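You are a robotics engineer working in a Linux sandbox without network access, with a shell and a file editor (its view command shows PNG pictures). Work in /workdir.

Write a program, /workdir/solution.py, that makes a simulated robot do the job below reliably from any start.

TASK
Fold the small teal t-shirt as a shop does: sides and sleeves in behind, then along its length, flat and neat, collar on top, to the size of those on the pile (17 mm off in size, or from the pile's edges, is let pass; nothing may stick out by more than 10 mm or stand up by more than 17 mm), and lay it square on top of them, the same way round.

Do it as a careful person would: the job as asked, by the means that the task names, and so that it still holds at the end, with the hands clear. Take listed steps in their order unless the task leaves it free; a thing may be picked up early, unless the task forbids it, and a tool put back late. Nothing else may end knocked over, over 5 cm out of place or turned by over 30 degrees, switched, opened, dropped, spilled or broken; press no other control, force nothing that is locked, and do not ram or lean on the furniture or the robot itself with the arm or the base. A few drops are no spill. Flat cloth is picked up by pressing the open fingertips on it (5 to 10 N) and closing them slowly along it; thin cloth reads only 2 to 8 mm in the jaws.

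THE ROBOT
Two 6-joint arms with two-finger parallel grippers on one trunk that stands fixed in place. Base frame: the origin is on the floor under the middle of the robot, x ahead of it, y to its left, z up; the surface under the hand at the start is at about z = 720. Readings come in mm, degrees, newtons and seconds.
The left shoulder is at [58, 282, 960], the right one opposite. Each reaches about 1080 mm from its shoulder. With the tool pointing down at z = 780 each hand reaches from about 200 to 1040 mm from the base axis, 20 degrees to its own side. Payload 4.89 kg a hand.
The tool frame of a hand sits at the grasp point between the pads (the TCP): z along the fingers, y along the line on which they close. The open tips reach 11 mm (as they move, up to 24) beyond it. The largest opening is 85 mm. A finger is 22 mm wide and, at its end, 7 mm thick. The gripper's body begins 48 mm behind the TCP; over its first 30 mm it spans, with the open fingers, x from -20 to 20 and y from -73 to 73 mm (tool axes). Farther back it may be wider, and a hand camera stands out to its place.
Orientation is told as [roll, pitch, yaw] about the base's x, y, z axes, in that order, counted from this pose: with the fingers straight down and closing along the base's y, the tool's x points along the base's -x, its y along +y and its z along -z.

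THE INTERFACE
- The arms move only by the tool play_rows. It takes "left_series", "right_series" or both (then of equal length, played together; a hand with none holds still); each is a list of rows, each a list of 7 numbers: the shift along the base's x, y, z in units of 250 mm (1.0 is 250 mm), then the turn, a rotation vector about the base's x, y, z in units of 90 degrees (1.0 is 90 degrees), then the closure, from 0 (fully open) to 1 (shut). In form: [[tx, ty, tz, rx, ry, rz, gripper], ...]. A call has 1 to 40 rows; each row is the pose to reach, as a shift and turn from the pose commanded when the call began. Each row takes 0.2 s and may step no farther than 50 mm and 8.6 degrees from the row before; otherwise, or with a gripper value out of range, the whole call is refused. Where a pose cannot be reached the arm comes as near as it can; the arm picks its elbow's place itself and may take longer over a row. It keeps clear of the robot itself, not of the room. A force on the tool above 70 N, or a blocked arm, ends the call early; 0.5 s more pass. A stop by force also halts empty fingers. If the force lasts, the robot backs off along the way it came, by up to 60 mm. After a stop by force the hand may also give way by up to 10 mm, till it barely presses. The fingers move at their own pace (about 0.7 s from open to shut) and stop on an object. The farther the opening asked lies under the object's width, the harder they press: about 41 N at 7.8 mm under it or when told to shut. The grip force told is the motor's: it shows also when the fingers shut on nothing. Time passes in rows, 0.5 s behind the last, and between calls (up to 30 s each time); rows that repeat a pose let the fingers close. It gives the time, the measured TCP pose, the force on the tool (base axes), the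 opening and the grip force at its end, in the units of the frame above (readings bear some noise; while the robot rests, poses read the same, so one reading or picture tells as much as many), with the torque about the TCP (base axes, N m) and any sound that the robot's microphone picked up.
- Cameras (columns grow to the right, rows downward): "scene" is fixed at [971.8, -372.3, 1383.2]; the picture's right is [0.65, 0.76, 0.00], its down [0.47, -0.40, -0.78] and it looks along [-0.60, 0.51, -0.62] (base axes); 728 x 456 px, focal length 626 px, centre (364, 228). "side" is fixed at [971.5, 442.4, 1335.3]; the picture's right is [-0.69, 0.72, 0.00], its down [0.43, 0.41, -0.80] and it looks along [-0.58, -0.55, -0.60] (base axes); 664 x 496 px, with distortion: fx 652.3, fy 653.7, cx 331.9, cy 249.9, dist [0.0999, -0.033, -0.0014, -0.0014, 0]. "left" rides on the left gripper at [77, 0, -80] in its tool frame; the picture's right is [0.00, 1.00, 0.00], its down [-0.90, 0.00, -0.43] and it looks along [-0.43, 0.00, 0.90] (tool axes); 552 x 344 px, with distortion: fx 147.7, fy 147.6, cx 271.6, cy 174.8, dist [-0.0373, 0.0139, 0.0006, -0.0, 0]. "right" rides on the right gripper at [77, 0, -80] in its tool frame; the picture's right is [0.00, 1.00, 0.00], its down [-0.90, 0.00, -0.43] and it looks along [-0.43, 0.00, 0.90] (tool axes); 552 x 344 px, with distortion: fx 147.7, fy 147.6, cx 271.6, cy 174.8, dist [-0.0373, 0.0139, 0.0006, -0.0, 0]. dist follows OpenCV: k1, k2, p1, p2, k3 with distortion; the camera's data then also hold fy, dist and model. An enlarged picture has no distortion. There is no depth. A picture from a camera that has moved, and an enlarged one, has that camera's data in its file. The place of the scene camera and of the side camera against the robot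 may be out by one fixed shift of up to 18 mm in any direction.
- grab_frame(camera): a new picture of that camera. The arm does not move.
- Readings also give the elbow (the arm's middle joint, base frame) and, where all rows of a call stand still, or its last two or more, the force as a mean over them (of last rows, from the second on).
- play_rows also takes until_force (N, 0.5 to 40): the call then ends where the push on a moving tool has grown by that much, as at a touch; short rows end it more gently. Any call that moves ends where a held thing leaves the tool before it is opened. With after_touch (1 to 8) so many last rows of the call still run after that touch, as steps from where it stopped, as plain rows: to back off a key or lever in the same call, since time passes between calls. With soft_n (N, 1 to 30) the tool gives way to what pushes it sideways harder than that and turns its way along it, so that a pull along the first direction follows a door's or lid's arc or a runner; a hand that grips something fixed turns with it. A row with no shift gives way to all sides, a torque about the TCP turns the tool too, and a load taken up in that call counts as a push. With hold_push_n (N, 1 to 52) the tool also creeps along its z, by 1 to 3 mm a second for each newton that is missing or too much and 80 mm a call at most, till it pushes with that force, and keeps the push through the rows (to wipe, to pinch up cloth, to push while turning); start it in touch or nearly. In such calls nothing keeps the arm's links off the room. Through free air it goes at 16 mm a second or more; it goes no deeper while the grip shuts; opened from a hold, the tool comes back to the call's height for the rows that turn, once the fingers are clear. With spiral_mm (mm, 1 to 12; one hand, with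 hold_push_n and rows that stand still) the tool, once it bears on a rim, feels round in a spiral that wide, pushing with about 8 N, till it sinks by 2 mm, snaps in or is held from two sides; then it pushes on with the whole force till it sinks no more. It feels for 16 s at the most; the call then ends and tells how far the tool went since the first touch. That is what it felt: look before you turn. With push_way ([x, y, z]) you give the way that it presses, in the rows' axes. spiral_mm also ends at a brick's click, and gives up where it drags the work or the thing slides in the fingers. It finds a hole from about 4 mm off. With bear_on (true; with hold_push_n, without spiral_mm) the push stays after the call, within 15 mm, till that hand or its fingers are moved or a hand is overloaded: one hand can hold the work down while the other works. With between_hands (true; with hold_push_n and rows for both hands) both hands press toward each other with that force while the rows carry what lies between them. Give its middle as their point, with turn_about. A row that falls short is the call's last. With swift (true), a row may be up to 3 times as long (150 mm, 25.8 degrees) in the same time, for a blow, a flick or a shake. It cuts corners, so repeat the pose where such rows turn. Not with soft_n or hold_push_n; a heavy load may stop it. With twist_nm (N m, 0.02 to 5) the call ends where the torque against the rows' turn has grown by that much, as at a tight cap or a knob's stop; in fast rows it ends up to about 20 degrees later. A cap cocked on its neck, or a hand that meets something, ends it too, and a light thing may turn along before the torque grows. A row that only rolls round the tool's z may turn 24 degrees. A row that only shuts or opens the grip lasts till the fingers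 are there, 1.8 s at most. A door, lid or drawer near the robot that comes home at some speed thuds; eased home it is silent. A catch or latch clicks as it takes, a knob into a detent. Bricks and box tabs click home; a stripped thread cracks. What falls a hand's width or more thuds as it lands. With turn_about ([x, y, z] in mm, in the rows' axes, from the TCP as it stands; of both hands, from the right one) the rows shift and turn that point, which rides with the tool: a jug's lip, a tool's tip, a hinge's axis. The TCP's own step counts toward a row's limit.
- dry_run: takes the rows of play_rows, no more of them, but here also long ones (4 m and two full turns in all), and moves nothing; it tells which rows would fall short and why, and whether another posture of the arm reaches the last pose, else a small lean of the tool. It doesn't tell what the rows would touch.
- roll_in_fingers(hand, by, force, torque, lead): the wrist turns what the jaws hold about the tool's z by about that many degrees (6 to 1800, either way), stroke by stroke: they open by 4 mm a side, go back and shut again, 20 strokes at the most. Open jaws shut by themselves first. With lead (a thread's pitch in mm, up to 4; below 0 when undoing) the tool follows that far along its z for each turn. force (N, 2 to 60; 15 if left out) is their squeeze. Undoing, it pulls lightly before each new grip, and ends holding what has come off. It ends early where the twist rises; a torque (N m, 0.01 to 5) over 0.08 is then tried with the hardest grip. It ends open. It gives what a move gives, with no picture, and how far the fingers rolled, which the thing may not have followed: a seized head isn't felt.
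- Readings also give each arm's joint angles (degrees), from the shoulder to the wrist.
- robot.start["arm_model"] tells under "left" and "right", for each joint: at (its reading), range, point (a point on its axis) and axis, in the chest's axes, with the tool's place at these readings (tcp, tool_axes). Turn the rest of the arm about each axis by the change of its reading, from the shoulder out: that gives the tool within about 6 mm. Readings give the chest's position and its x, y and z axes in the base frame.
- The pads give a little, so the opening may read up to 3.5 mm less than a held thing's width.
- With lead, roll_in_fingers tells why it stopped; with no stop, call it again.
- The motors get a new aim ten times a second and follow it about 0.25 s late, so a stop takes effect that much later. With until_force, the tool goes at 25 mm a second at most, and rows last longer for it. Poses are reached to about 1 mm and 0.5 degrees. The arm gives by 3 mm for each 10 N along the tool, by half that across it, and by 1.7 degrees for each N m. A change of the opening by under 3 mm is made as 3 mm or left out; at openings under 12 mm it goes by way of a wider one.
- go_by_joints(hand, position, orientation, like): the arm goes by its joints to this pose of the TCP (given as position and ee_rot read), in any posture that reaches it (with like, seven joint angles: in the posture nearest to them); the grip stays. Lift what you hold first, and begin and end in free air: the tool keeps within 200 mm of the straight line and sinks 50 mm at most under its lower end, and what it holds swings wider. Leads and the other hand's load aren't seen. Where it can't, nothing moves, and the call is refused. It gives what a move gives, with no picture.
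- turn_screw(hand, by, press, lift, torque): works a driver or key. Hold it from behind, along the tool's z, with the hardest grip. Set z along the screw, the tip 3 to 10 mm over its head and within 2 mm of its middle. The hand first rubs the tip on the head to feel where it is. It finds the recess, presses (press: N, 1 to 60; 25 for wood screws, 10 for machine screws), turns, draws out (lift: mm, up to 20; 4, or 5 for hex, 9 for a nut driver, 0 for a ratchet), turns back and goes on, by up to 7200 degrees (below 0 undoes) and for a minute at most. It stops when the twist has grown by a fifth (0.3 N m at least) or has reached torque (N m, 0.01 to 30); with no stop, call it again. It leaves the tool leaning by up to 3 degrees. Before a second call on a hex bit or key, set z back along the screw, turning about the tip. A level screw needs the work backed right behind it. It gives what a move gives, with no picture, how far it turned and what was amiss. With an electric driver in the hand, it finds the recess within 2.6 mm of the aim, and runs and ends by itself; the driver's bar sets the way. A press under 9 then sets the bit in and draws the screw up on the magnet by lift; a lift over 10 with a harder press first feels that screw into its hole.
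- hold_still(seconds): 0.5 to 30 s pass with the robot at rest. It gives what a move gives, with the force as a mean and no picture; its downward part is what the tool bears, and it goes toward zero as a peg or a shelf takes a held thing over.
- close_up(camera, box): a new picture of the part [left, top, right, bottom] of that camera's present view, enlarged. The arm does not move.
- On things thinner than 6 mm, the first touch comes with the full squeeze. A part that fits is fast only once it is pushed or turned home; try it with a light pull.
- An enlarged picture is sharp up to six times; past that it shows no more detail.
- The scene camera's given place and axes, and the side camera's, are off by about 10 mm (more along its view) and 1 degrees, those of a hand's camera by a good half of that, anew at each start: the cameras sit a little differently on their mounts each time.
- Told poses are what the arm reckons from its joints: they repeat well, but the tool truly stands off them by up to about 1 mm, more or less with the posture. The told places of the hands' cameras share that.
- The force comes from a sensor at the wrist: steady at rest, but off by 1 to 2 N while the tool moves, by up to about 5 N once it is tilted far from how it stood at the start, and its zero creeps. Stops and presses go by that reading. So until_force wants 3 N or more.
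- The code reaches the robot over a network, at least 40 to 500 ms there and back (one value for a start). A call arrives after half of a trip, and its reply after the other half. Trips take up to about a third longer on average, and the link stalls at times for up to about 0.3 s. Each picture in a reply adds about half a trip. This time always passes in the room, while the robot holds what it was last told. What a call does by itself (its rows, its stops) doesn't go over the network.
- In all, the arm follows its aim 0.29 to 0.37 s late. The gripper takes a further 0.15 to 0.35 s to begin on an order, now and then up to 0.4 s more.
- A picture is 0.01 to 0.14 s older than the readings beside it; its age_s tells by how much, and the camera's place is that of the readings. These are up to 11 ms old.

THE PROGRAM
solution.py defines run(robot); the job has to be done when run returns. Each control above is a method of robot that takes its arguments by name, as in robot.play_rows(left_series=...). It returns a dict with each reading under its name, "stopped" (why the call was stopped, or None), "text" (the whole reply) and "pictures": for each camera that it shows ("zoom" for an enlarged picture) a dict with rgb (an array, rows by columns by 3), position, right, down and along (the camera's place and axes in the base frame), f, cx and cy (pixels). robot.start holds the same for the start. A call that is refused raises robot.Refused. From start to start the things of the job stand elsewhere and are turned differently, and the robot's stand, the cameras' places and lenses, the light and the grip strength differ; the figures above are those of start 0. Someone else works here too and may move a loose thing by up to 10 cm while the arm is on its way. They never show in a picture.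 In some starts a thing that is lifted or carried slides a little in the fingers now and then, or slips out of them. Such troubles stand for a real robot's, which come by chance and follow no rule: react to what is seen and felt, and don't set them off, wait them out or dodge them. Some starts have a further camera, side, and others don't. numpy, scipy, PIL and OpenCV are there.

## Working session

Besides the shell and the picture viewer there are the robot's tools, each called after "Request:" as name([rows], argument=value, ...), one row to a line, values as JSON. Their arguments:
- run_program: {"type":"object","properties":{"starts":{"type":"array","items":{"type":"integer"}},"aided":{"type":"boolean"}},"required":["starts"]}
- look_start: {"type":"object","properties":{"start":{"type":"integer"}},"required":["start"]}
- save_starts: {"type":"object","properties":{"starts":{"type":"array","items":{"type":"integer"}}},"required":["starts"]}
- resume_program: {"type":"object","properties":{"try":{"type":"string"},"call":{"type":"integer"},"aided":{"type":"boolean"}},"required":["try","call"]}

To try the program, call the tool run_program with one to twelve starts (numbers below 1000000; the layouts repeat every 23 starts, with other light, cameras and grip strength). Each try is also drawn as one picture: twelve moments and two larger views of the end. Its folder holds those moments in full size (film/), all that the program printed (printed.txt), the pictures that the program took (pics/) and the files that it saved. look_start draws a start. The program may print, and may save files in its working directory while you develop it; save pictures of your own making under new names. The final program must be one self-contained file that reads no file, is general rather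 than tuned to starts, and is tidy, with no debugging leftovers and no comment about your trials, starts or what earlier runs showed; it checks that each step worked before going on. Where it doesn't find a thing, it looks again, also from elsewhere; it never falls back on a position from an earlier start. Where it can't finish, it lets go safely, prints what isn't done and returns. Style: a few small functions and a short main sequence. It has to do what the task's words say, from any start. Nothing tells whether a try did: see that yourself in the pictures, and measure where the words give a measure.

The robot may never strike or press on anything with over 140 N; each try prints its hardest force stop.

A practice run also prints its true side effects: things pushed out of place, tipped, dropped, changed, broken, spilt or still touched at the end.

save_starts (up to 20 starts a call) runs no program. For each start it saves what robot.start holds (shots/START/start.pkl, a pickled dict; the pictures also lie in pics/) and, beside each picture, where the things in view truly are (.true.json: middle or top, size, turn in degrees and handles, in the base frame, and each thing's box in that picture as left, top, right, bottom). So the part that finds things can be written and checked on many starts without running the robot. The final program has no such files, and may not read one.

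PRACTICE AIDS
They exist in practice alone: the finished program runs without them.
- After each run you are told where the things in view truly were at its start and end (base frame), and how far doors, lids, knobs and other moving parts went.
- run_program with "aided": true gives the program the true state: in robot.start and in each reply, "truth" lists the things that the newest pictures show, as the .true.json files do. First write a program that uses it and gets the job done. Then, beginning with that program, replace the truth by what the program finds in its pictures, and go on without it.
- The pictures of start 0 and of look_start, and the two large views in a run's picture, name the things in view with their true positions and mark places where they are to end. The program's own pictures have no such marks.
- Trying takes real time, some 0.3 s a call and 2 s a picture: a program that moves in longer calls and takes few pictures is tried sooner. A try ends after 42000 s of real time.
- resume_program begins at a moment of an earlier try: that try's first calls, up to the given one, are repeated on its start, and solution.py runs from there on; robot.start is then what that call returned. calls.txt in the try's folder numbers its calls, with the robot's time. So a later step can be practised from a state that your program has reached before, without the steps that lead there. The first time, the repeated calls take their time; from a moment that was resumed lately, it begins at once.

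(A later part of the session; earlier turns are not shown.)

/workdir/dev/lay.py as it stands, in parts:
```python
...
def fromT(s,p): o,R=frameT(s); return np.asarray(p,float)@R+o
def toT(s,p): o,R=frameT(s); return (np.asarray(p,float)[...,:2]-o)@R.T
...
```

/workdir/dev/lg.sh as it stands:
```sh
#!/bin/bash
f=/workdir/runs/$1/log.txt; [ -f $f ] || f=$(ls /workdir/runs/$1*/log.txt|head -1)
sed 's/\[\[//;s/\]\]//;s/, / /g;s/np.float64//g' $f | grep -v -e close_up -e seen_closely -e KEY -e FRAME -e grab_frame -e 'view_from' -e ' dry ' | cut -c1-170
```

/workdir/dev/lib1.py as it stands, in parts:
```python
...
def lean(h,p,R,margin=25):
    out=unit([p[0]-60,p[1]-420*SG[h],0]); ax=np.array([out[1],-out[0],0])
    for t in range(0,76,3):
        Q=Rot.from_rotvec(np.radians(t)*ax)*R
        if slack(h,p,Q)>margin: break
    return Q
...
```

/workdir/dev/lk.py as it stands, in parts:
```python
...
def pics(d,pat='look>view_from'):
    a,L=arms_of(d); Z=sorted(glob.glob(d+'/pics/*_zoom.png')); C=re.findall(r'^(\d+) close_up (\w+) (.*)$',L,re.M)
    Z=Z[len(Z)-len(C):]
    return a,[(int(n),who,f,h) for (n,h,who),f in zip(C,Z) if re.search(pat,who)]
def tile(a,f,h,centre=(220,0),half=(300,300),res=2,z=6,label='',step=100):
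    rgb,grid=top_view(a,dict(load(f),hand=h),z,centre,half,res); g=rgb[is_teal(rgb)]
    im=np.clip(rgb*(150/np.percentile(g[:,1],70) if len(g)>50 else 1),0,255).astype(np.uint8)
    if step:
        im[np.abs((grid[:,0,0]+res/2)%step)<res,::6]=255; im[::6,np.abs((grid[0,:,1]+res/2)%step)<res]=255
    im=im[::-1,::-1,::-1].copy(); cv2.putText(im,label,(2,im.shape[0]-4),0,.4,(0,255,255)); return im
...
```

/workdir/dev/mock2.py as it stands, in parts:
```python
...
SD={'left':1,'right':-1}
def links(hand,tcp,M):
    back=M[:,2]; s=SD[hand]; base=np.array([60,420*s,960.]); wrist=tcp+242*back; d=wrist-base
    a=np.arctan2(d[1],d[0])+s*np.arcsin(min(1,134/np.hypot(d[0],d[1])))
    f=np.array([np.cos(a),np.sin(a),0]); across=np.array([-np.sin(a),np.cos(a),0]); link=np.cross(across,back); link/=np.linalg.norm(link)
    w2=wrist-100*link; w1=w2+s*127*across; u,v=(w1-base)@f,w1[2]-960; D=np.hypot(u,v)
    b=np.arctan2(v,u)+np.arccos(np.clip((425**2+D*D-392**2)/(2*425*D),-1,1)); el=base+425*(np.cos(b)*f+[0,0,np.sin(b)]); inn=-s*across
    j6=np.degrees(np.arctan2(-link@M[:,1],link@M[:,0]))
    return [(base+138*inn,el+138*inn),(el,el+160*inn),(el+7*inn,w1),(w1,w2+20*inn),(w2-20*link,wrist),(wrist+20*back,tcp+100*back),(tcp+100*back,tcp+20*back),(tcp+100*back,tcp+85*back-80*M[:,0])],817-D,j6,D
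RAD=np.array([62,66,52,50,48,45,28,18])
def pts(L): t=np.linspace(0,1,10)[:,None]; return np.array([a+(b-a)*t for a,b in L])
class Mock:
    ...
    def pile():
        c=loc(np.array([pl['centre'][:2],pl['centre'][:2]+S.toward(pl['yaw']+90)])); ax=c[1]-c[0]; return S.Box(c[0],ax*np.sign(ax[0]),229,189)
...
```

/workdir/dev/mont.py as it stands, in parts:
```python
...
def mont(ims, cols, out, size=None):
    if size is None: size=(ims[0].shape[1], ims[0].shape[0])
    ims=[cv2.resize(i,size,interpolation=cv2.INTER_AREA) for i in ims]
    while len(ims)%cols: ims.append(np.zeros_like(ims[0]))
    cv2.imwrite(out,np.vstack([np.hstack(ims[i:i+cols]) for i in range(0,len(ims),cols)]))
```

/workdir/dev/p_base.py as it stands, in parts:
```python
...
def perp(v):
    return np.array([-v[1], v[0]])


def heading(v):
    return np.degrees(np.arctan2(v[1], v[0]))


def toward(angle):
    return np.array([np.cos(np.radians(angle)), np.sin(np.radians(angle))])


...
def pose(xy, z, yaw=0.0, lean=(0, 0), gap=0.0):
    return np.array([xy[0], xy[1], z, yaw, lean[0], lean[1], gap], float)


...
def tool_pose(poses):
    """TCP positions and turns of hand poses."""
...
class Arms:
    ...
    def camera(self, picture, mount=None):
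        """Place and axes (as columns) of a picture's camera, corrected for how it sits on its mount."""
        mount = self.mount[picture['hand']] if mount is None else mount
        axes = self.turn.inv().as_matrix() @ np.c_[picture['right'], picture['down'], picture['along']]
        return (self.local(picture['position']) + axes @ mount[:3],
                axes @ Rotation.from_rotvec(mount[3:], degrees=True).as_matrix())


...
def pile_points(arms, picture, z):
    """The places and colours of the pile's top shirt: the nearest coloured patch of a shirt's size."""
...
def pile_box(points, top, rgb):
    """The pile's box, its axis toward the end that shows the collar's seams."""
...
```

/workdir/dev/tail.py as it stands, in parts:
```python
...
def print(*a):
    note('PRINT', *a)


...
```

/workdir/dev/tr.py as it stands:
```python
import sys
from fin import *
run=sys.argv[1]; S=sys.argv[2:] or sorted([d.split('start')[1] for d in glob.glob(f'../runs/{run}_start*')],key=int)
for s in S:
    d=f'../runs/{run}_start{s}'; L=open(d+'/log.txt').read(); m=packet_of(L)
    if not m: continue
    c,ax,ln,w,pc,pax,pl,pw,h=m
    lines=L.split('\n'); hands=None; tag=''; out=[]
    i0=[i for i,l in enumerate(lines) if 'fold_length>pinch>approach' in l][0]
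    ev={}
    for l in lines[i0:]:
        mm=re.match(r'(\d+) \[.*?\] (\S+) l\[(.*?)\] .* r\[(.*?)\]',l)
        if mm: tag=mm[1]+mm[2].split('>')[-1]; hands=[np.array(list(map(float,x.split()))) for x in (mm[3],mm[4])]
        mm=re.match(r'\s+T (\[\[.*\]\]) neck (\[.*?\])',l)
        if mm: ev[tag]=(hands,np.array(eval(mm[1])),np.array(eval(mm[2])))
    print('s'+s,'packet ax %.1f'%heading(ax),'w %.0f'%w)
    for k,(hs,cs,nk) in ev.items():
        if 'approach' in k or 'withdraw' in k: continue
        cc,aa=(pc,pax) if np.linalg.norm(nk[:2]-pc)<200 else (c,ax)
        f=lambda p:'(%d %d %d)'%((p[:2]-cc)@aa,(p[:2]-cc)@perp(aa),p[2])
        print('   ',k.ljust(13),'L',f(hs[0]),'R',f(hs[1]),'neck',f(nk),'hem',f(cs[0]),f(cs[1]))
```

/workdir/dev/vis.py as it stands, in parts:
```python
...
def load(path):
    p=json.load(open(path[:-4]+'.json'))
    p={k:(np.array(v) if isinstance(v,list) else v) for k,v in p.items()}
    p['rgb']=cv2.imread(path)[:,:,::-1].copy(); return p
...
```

View /workdir/runs/017_start5/film.png

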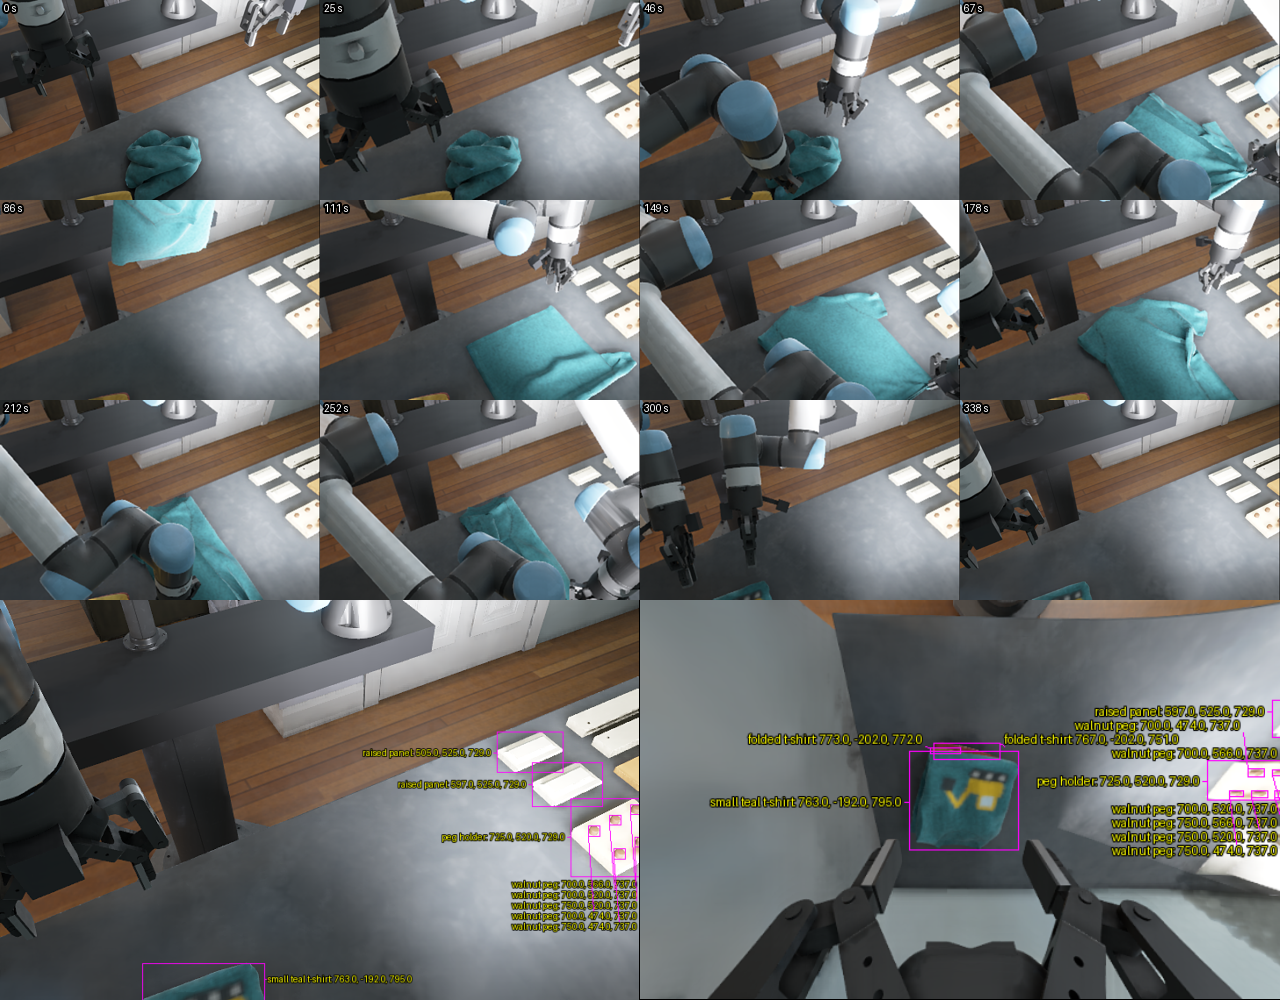

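```bash
cd /workdir/dev; for s in 18 5 0 9 13; do grep -h feel_height ../runs/017_start$s/log.txt | sed -n 2p; done; sed -n 14,18p ../runs/017_start18/calls.txt | cut -c1-400; cat > ph.py <<'E'
import sys
from fin import *
for d in sorted(glob.glob('../runs/017_start*')):
    a,P=pics(d,'survey'); out=[]
    ps=[dict(load(p[2]),hand=p[3]) for p in P]; A=[];B=[]
    for p in ps:
        f=pile_points(a,p,48)
        if f:
            c=pile_box(*f).centre; cam=a.camera(p)[0]; r=(c-cam[:2])/(48-cam[2]); A.append(r); B.append(c)
    A,B=np.array(A),np.array(B); dz=-((A-A.mean(0))*(B-B.mean(0))).sum()/((A-A.mean(0))**2).sum()
    print(d[8:],len(A),'z %.1f'%(48+dz),'spread',np.ptp(A,axis=0).round(2),'res',np.abs(B+A*dz-(B+A*dz).mean(0)).max().round(1))
E
python3 ph.py; python3 - <<'E'
from fin import *
a,P=pics('../runs/017_start5','view_from'); ims=[]
for p in P[1:14]:
    ims.append(tile(a,p[2],p[3],(334,-300),(130,60),1,48,f'#{p[0]}',step=20))
mont(ims,13,'v.png',(120,260))
E
```

```text
16 [95s t=30.2] survey>feel_height r[283 -248 57 0 0 0] F[0.7 1.3 5.0] w2.0 stopped in row 15 (right hand): the force on the tool passed 
16 [94s t=31.5] survey>feel_height r[335 -230 62 0 0 0] F[-0.3 0.2 -0.1] w3.6 stopped in row 13 (right hand): the force on the tool change 
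16 [89s t=29.6] survey>feel_height r[320 -317 61 0 0 0] F[-0.1 0.2 0.5] w4.3 stopped in row 13 (right hand): the force on the tool change 
16 [77s t=27.4] survey>feel_height r[290 -396 64 0 5 -13] F[0.6 -0.9 0.2] w3.5 stopped in row 13 (right hand): the force on the tool change 
16 [81s t=26.7] survey>feel_height r[225 -321 59 0 0 0] F[-0.6 -0.6 2.5] w3.1 stopped in row 14 (right hand): the force on the tool change 
14 24.1 s close_up
15 26.5 s play_rows
16 30.2 s play_rows
17 31.3 s play_rows
18 34.5 s play_rows
017_start0 5 z 49.1 spread [0.35 0.21] res 0.5
017_start1 5 z 46.2 spread [0.41 0.22] res 1.2
017_start11 3 z 50.2 spread [0.39 0.36] res 0.4
017_start13 5 z 49.4 spread [0.26 0.26] res 1.0
017_start18 6 z 50.4 spread [0.32 0.25] res 1.3
017_start19 4 z 47.9 spread [0.56 0.25] res 0.5
017_start2 5 z 45.0 spread [0.28 0.21] res 0.9
017_start3 4 z 51.9 spread [0.11 0.35] res 0.4
017_start4 6 z 50.6 spread [0.31 0.23] res 0.6
017_start5 4 z 51.7 spread [0.24 0.23] res 0.9
017_start6 6 z 51.0 spread [0.33 0.24] res 1.4
017_start9 3 z 47.6 spread [0.2  0.32] res 0.7
```

View /workdir/dev/v.png

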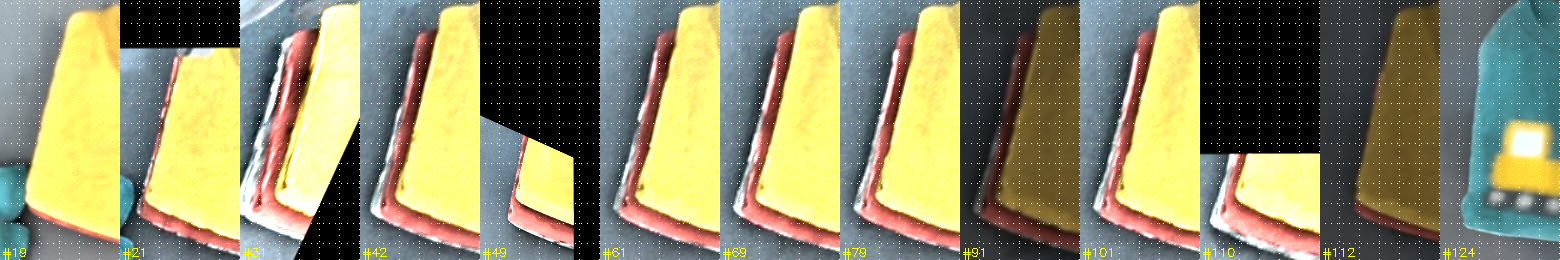

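```bash
cd /workdir/dev; cat lay.py | head -30; cat > r5.py <<'E'
import sys,numpy as np,lay
from mock2 import links,pts,RAD,SD
from p_base import *
from scipy.optimize import differential_evolution
def cfg(n,hand,along,across,z,lean,flip=0):
    pl=lay.pile(n); ax=toward(pl['yaw']+90); e=lay.fromT(n,(530,0))-lay.fromT(n,(430,0)); ax*=np.sign(ax@e[:2])
    p=pose(pl['centre'][:2]+ax*along+perp(ax)*across,720+z,heading(ax)-90*SD[hand]+180*flip,ax*lean[0]+perp(ax)*lean[1])
    tcp,turn=tool_pose(p[None]); return links(hand,tcp[0],turn.as_matrix()[0])
def score(n,along,z,x,hold=(75,-66),det=False):
    L={h:cfg(n,h,along,hold[i],z,x[2*i:2*i+2]) for i,h in enumerate(SD)}; P={h:pts(L[h][0]) for h in SD}
    D=np.linalg.norm(P['left'][:,None,:,None]-P['right'][None,:,None,:],axis=4).min((2,3))-RAD[:,None]-RAD[None]
    T=lay.toT(n,P['right']); wall=np.where(T[...,0]>385-RAD[:,None],T[...,1]+560-RAD[:,None],1e3).min()
    c=[D.min(),L['left'][1]+10,L['right'][3]-150,wall]
    return (np.round(c),np.unravel_index(D.argmin(),D.shape)) if det else min(c)
for n in map(int,sys.argv[1:]):
    print('s',n,lay.pile(n)['centre'])
    for along,z,nom in [(140,280,20),(110,290,20),(80,290,20),(50,225,25),(-10,150,35),(-60,88,45),(-88,82,45),(-122,152,45)]:
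        f=lambda x:-min(score(n,along,z,x),22)+0.002*((x[0]-nom)**2+x[1]**2+(x[2]-nom)**2+x[3]**2)+max(0,np.hypot(*x[:2])-np.interp(z-62,[0,200],[60,85]))*3
        r=differential_evolution(f,[(-30,80),(-85,30),(-30,70),(-45,45)],maxiter=25,popsize=8,seed=0,polish=False)
        print('  ',along,z,r.x.round(),*score(n,along,z,r.x,det=True))
E
python3 r5.py 18 10 2>&1 | sed 's/np.int64//g'
```

```text
import json,glob,numpy as np,pickle
SH={0:(0,0),1:(-50,-50),2:(-50,50),3:(0,0),4:(100,-100),5:(0,50),6:(0,100),7:(100,0),8:(-50,100),9:(100,150),10:(106,35),11:(-100,-200),12:(50,-50),13:(150,50),14:(-50,50),15:(0,150),16:(0,50),17:(-50,-150),18:(-35,35),19:(0,-100),20:(100,50),21:(-50,-50),22:(50,-50)}
def frameT(s):
    s%=23; a=np.radians(-45 if s in(10,18) else 0); return np.array(SH[s],float),np.array([[np.cos(a),np.sin(a)],[-np.sin(a),np.cos(a)]])
def fromT(s,p): o,R=frameT(s); return np.asarray(p,float)@R+o
def toT(s,p): o,R=frameT(s); return (np.asarray(p,float)[...,:2]-o)@R.T
def things(s):
    T={}
    for f in glob.glob(f'/workdir/shots/{s%23}/pics/*.true.json'):
        for t in json.load(open(f))['things']: T[(t['name'],tuple(t['centre']))]=t
    return list(T.values())
def pile(s): return sorted([t for t in things(s) if 'folded' in t['name']],key=lambda t:-t['centre'][2])[0]
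def heap(s): return [t for t in things(s) if 'teal' in t['name']][0]
s 18 [316.0, -627.0, 772.0]
   140 280 [ 63. -31.  22.  -1.] [ 58. -44. 207. 152.] ((3), (0))
   110 290 [ 63. -31.  20.   3.] [ 30. -17. 204. 146.] ((3), (0))
   80 290 [ 63. -32.  19.  -0.] [ 12.  10. 186. 161.] ((3), (0))
   50 225 [ 43. -30.  19.  -8.] [ 23.  22. 110. 187.] ((3), (0))
   -10 150 [ 36. -32.  23.  16.] [ 22.  69.  33. 149.] ((3), (0))
   -60 88 [ 44. -15.  25.  39.] [ 22. 107.  22.  53.] ((5), (0))
   -88 82 [ 44. -10.  24.  42.] [ 24. 122.  23.  39.] ((5), (0))
   -122 152 [55.  1. 44.  6.] [ 22. 139.  37. 115.] ((4), (2))
s 10 [419.0, -681.0, 772.0]
   140 280 [ 59. -36.  21.  -4.] [ 106. -116.  303.   77.] ((6), (6))
   110 290 [ 60. -36.   9.   0.] [111. -90. 350.  67.] ((6), (6))
   80 290 [ 60. -37.  19.   2.] [111. -64. 278.  58.] ((6), (6))
   50 225 [ 56. -35.  27.  -2.] [ 79. -37. 171.  67.] ((3), (0))
   -10 150 [ 53. -36.  36.  -1.] [41. 11. 32. 75.] ((3), (0))
   -60 88 [ 47. -27.  29.  17.] [22. 41. 25. 41.] ((4), (0))
   -88 82 [ 40. -28.  23.  15.] [23. 59. 23. 47.] ((3), (0))
   -122 152 [ 32. -34.  30.  19.] [22. 83. 31. 35.] ((5), (0))
```

```bash
cd /workdir/dev; for s in 0 2 6 19; do ./lg.sh 017_start$s | grep -A1 -e "lay_out>hang_and_lay.* 4[45]. " | grep -v '^--' | cut -c1-135; done; python3 tr.py 017 19 9 | grep -e stack -e '^s' -e let_go
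```

```text
36 [1567s t=83.5] lay_out>hang_and_lay l[-1 165 450 -90 0 0] F[0.0 0.0 -0.4] w3.6 r[-2 -165 451 90 0 0] F[0.7 0.1 0.0] w6.0  
      T -26 -143 170] [-12 164 179] [-1 192 405] [0 -159 445 neck [26 -4 298] open 0.17 top 1200.0
37 [1664s t=86.6] spread>open_up>lay_out>hang_and_lay l[-1 210 450 -90 0 0] F[0.4 -1.9 -0.1] w3.6 r[-1 -211 451 90 0 0] F[0.6 2.0 -0.4]
      T -5 -138 193] [-15 161 192] [0 226 399] [1 -205 446 neck [28 -4 346] open 0.14 top 1201.0
55 [2916s t=136.2] lay_out>hang_and_lay l[0 61 450 -90 0 0] F[0.0 -0.2 -0.6] w1.9 r[0 -181 449 -90 0 0] F[0.5 -0.3 0.3] w1.6  
      T 1 75 447] [1 -199 457] [25 -253 104] [62 84 101 neck [-3 -63 25] open 0.15 top 1180.0
56 [3052s t=138.5] spread>turn_by_hem>lay_out>hang_and_lay l[0 87 450 -90 0 0] F[0.5 -1.9 0.1] w1.9 r[0 -208 449 -89 0 0] F[0.2 1.9 -0.
      T 1 101 447] [1 -226 457] [26 -248 104] [45 96 98 neck [-16 -67 33] open 0.11 top 1180.0
36 [1436s t=73.5] lay_out>hang_and_lay l[0 165 450 -90 0 0] F[-0.2 -0.5 -0.4] w3.6 r[-1 -165 450 90 0 0] F[0.3 0.5 -0.1] w5.5  
      T -27 -136 170] [-14 172 183] [-18 203 413] [1 -154 444 neck [35 1 298] open 0.2 top 1200.0
37 [1539s t=76.5] spread>open_up>lay_out>hang_and_lay l[0 215 450 -90 0 0] F[-0.4 -3.3 0.0] w3.6 r[0 -215 450 90 0 0] F[0.2 3.6 1.0] w5
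      T 3 -131 197] [-12 164 196] [-4 242 398] [2 -203 445 neck [22 0 348] open 0.13 top 1201.0
55 [2566s t=120.4] lay_out>hang_and_lay l[0 121 450 -90 0 0] F[-0.3 0.1 -0.2] w2.9 r[0 -119 449 -90 0 0] F[-0.2 -0.1 -0.6] w1.5  
      T 0 135 457] [0 -134 458] [-8 -160 90] [22 133 94 neck [-55 6 28] open 0.17 top 1181.0
56 [2623s t=122.6] spread>turn_by_hem>lay_out>hang_and_lay l[0 148 450 -90 0 0] F[0.6 -2.3 -0.2] w2.9 r[0 -149 449 -90 0 0] F[0.1 2.2 -
      T 1 162 457] [0 -164 457] [46 -153 94] [55 139 98 neck [6 2 33] open 0.11 top 1181.0
36 [1538s t=79.9] lay_out>hang_and_lay l[-1 165 450 -90 0 0] F[-0.3 -0.9 -0.7] w3.1 r[-1 -165 450 90 0 0] F[-0.1 0.5 -0.6] w4.8  
      T -40 -159 181] [-19 143 162] [-7 195 419] [0 -156 446 neck [27 -3 307] open 0.2 top 1203.0
37 [1636s t=83.0] spread>open_up>lay_out>hang_and_lay l[-1 213 450 -90 0 0] F[-0.9 -3.9 1.1] w3.6 r[0 -213 450 90 0 0] F[0.0 3.0 -0.1] 
      T 1 -148 197] [-11 146 189] [2 235 401] [1 -204 447 neck [21 -4 356] open 0.13 top 1203.0
55 [2758s t=129.8] lay_out>hang_and_lay l[0 111 449 -90 0 0] F[0.0 -0.9 -0.2] w1.9 r[0 -131 450 -90 0 0] F[0.3 0.4 0.1] w1.6  
      T 0 128 452] [8 -146 455] [1 -154 87] [19 131 91 neck [-60 -20 29] open 0.17 top 1181.0
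56 [2827s t=132.4] spread>turn_by_hem>lay_out>hang_and_lay l[-1 146 450 -90 0 0] F[-0.5 -2.4 0.6] w1.9 r[0 -166 449 -90 0 0] F[-0.5 3.0
      T -1 163 452] [4 -178 449] [32 -143 94] [8 158 94 neck [-21 -25 37] open 0.12 top 1181.0
39 [1381s t=71.7] lay_out>hang_and_lay l[0 166 449 -90 0 0] F[0.2 -0.1 -0.1] w3.6 r[0 -165 450 90 0 0] F[0.8 0.3 -0.5] w4.8  
      T -28 -149 178] [-12 157 167] [-8 207 415] [1 -155 448 neck [25 -5 305] open 0.18 top 1202.0
40 [1484s t=74.5] spread>open_up>lay_out>hang_and_lay l[-1 210 450 -90 0 0] F[-0.1 -2.8 0.9] w3.6 r[0 -209 449 90 0 0] F[0.4 2.5 -0.5] 
      T -4 -140 194] [-16 159 188] [-7 238 398] [1 -199 448 neck [24 -3 347] open 0.14 top 1201.0
58 [2512s t=116.3] lay_out>hang_and_lay l[1 120 450 90 0 0] F[1.1 0.3 0.6] w1.9 r[0 -120 450 90 0 0] F[1.0 0.4 -0.8] w2.9  
      T 0 142 454] [2 -125 465] [0 -196 110] [-68 147 101 neck [-41 -25 37] open 0.18 top 1186.0
59 [2573s t=118.7] spread>turn_by_hem>lay_out>hang_and_lay l[1 153 450 90 0 0] F[0.2 -1.9 1.2] w1.9 r[0 -152 450 90 0 0] F[0.4 2.1 -0.8
      T 1 173 453] [2 -157 464] [-7 -200 108] [-48 148 98 neck [-9 -24 44] open 0.11 top 1186.0
s19 packet ax 0.0 w 182
    107let_go     L (-101 82 96) R (-102 -80 97) neck (-99 -6 2) hem (-85 32 7) (-80 -104 13)
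    117stack      L (28 79 320) R (29 -66 320) neck (36 -13 119) hem (14 42 146) (2 -89 145)
    118stack      L (41 78 210) R (42 -66 211) neck (101 0 66) hem (67 36 64) (76 -90 63)
    119stack      L (-85 79 80) R (-85 -66 81) neck (89 -7 66) hem (59 40 67) (57 -95 79)
    122let_go     L (-119 79 150) R (-120 -65 151) neck (90 -7 66) hem (59 40 67) (60 -95 78)
s9 packet ax 5.5 w 195
    104let_go     L (-98 88 95) R (-101 -71 96) neck (-91 7 -16) hem (-93 34 -3) (-38 -96 40)
    114stack      L (27 66 325) R (32 -65 325) neck (28 18 126) hem (3 62 141) (-4 -112 196)
    115stack      L (-85 64 84) R (-82 -65 86) neck (104 14 64) hem (81 52 68) (12 -96 22)
    118let_go     L (-119 65 154) R (-116 -65 156) neck (104 14 64) hem (81 53 68) (13 -94 22)
```

```bash
cd /workdir/dev; cat > chain.py <<'E'
import numpy as np
def sim(paths,mu=.5,damp=1.5,tau=.06,L=203,N=14,bend=.02):
    """paths: (B,rows,2) hand positions per 0.2 s; pile top z=0 for |x|<114"""
    B,R,_=paths.shape; dt=.002; seg=L/N
    X=np.zeros((B,N+1,2)); X[...,0]=paths[:,:1,0]; X[...,1]=paths[:,:1,1]-np.arange(N+1)*seg; V=X*0; h1=paths[:,0].copy(); h2=h1.copy(); mx=X[:,-1,0].copy(); tr=[]
    for k in range(int((R*.2+.5)/dt)):
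        t=min(np.floor(k*dt*10)/2,R-1); i=min(int(t),R-2); aim=paths[:,i]+(paths[:,i+1]-paths[:,i])*(t-i)
        h1+=(aim-h1)*dt/tau; h2+=(h1-h2)*dt/tau
        V[...,1]-=9810*dt; V*=1-damp*dt; P=X+V*dt; pen=np.zeros((B,N+1))
        for it in range(14):
            P[:,0]=h2
            for o in (0,1):
                d=P[:,o+1::2]-P[:,o:-1:2]; n=np.linalg.norm(d,axis=2,keepdims=True); c=.5*(1-seg/n)*d; P[:,o:-1:2]+=c; P[:,o+1::2]-=c
            on=(P[...,1]<0)&(np.abs(P[...,0])<114)&(X[...,1]>-6); dep=np.where(on,-P[...,1],0); P[...,1]+=dep
            dx=P[...,0]-X[...,0]; P[...,0]-=np.sign(dx)*np.minimum(np.abs(dx),mu*dep)
        c=bend*(P[:,:-2]+P[:,2:]-2*P[:,1:-1]); P[:,1:-1]+=c; P[:,:-2]-=c/2; P[:,2:]-=c/2; P[:,0]=h2
        V=(P-X)/dt; X=P
        if k%50==0: tr.append(X.copy())
    return X,np.array(tr)
def rows(st,steps,n=26):
    out=[np.array(st[0],float)]
    for a,b,s in zip(st,st[1:],steps):
        m=int(np.ceil(np.hypot(b[0]-a[0],b[1]-a[1])/s)); out+=list(np.linspace(a,b,max(m,1)+1)[1:])
    return np.array((out+[out[-1]]*n)[:n])
if __name__=='__main__':
    C=[];far=40
    for run,v in [(96,48),(144,48),(192,48),(160,80),(240,80),(240,120)]:
        for z0,z1 in [(240,225),(235,205),(225,190)]:
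            for back,drop in [(0,47),(15,45),(30,37)]:
                st=[(far-run,z0),(far,z1),(far-back,z1-drop),(far-back-25,z1-drop-40),(-60,90),(-130,26),(-150,20)]
                C.append(((run,v,z0,z1,back,drop),rows(st,[v+3,48,48,30,25,22])))
    P=np.array([c[1] for c in C]); P[...,0]=np.maximum(P[...,0],np.where(np.arange(26)>5,-85,-999))
    res=[sim(P,**k)[0] for k in (dict(),dict(damp=4),dict(tau=.1),dict(mu=.9))]
    for i,c in enumerate(C): print(c[0],[int(r[i,-1,0]-far) for r in res],[int(r[i,:,0].max()-r[i,-1,0]) for r in res])
E
time python3 chain.py
```

```text
(96, 48, 240, 225, 0, 47) [43, -45, -20, 61] [13, 42, 28, 0]
(96, 48, 240, 225, 15, 45) [57, -16, 41, 53] [0, 28, 0, 0]
(96, 48, 240, 225, 30, 37) [15, 20, 14, 18] [0, 0, 0, 0]
(96, 48, 235, 205, 0, 47) [-45, -44, -45, -29] [42, 42, 42, 42]
(96, 48, 235, 205, 15, 45) [-45, -45, -45, -42] [42, 42, 42, 42]
(96, 48, 235, 205, 30, 37) [-36, -45, -66, -16] [28, 42, 42, 28]
(96, 48, 225, 190, 0, 47) [-65, -74, -54, -45] [42, 57, 42, 42]
(96, 48, 225, 190, 15, 45) [-74, -74, -74, -45] [57, 57, 57, 42]
(96, 48, 225, 190, 30, 37) [-45, -74, -45, -45] [42, 57, 42, 42]
(144, 48, 240, 225, 0, 47) [43, -16, 24, 43] [13, 28, 0, 13]
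(144, 48, 240, 225, 15, 45) [22, -22, 21, 19] [0, 28, 0, 0]
(144, 48, 240, 225, 30, 37) [14, 18, 11, 15] [0, 0, 0, 0]
(144, 48, 235, 205, 0, 47) [-45, -45, -45, -45] [42, 42, 42, 42]
(144, 48, 235, 205, 15, 45) [-55, -45, -45, -45] [42, 42, 42, 42]
(144, 48, 235, 205, 30, 37) [43, -48, -36, 43] [13, 42, 28, 13]
(144, 48, 225, 190, 0, 47) [-66, -74, -74, -45] [42, 57, 57, 42]
(144, 48, 225, 190, 15, 45) [-74, -74, -74, -45] [57, 57, 57, 42]
(144, 48, 225, 190, 30, 37) [-45, -74, -79, -45] [42, 57, 57, 42]
(192, 48, 240, 225, 0, 47) [-63, -45, -62, -16] [42, 42, 42, 28]
(192, 48, 240, 225, 15, 45) [-19, -54, -35, -16] [28, 42, 28, 28]
(192, 48, 240, 225, 30, 37) [11, 30, -2, 8] [0, 13, 0, 0]
(192, 48, 235, 205, 0, 47) [-45, -45, -45, -29] [42, 42, 42, 42]
(192, 48, 235, 205, 15, 45) [-45, -45, -45, -35] [42, 42, 42, 42]
(192, 48, 235, 205, 30, 37) [-33, -45, -64, -16] [28, 42, 42, 28]
(192, 48, 225, 190, 0, 47) [-74, -74, -74, -70] [57, 57, 57, 42]
(192, 48, 225, 190, 15, 45) [-74, -74, -74, -72] [57, 57, 57, 42]
(192, 48, 225, 190, 30, 37) [-74, -74, -74, -55] [57, 57, 57, 57]
(160, 80, 240, 225, 0, 47) [64, -45, 56, 62] [0, 42, 0, 0]
(160, 80, 240, 225, 15, 45) [22, -21, 30, 19] [0, 28, 0, 0]
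(160, 80, 240, 225, 30, 37) [-2, 22, 11, 12] [0, 0, 0, 0]
(160, 80, 235, 205, 0, 47) [-45, -45, -45, -25] [42, 42, 42, 42]
(160, 80, 235, 205, 15, 45) [-16, -45, -45, -44] [28, 42, 42, 42]
(160, 80, 235, 205, 30, 37) [43, -53, -35, 43] [13, 42, 28, 13]
(160, 80, 225, 190, 0, 47) [-45, -74, -74, -30] [42, 57, 57, 42]
(160, 80, 225, 190, 15, 45) [-45, -74, -74, -30] [42, 57, 57, 42]
(160, 80, 225, 190, 30, 37) [-45, -45, -45, -45] [42, 42, 42, 42]
(240, 80, 240, 225, 0, 47) [63, -16, 25, 57] [0, 28, 0, 0]
(240, 80, 240, 225, 15, 45) [33, 43, 23, 41] [0, 13, 0, 0]
(240, 80, 240, 225, 30, 37) [9, 22, 11, 13] [0, 0, 0, 0]
(240, 80, 235, 205, 0, 47) [-45, -45, -45, -31] [42, 42, 42, 42]
(240, 80, 235, 205, 15, 45) [-16, -45, -45, -16] [28, 42, 42, 28]
(240, 80, 235, 205, 30, 37) [38, -53, 43, 41] [0, 42, 13, 0]
(240, 80, 225, 190, 0, 47) [-92, -74, -64, -45] [57, 57, 42, 42]
(240, 80, 225, 190, 15, 45) [-45, -74, -74, -26] [42, 57, 57, 42]
(240, 80, 225, 190, 30, 37) [-45, -45, -45, -45] [42, 42, 42, 42]
(240, 120, 240, 225, 0, 47) [-63, -16, 61, -45] [42, 28, 0, 42]
(240, 120, 240, 225, 15, 45) [5, 43, 22, 18] [0, 13, 0, 0]
(240, 120, 240, 225, 30, 37) [-2, 21, -2, -3] [0, 0, 0, 0]
(240, 120, 235, 205, 0, 47) [-16, -45, -22, 2] [28, 42, 42, 28]
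(240, 120, 235, 205, 15, 45) [62, -45, -16, 62] [0, 42, 28, 0]
(240, 120, 235, 205, 30, 37) [25, -16, 25, 47] [0, 28, 0, 0]
(240, 120, 225, 190, 0, 47) [-45, -95, -45, -26] [42, 57, 42, 42]
(240, 120, 225, 190, 15, 45) [-16, -45, -45, -26] [28, 42, 42, 42]
(240, 120, 225, 190, 30, 37) [66, -45, -45, 43] [0, 42, 42, 13]
real	0m19.372s
user	0m19.438s
sys	0m0.016s
```

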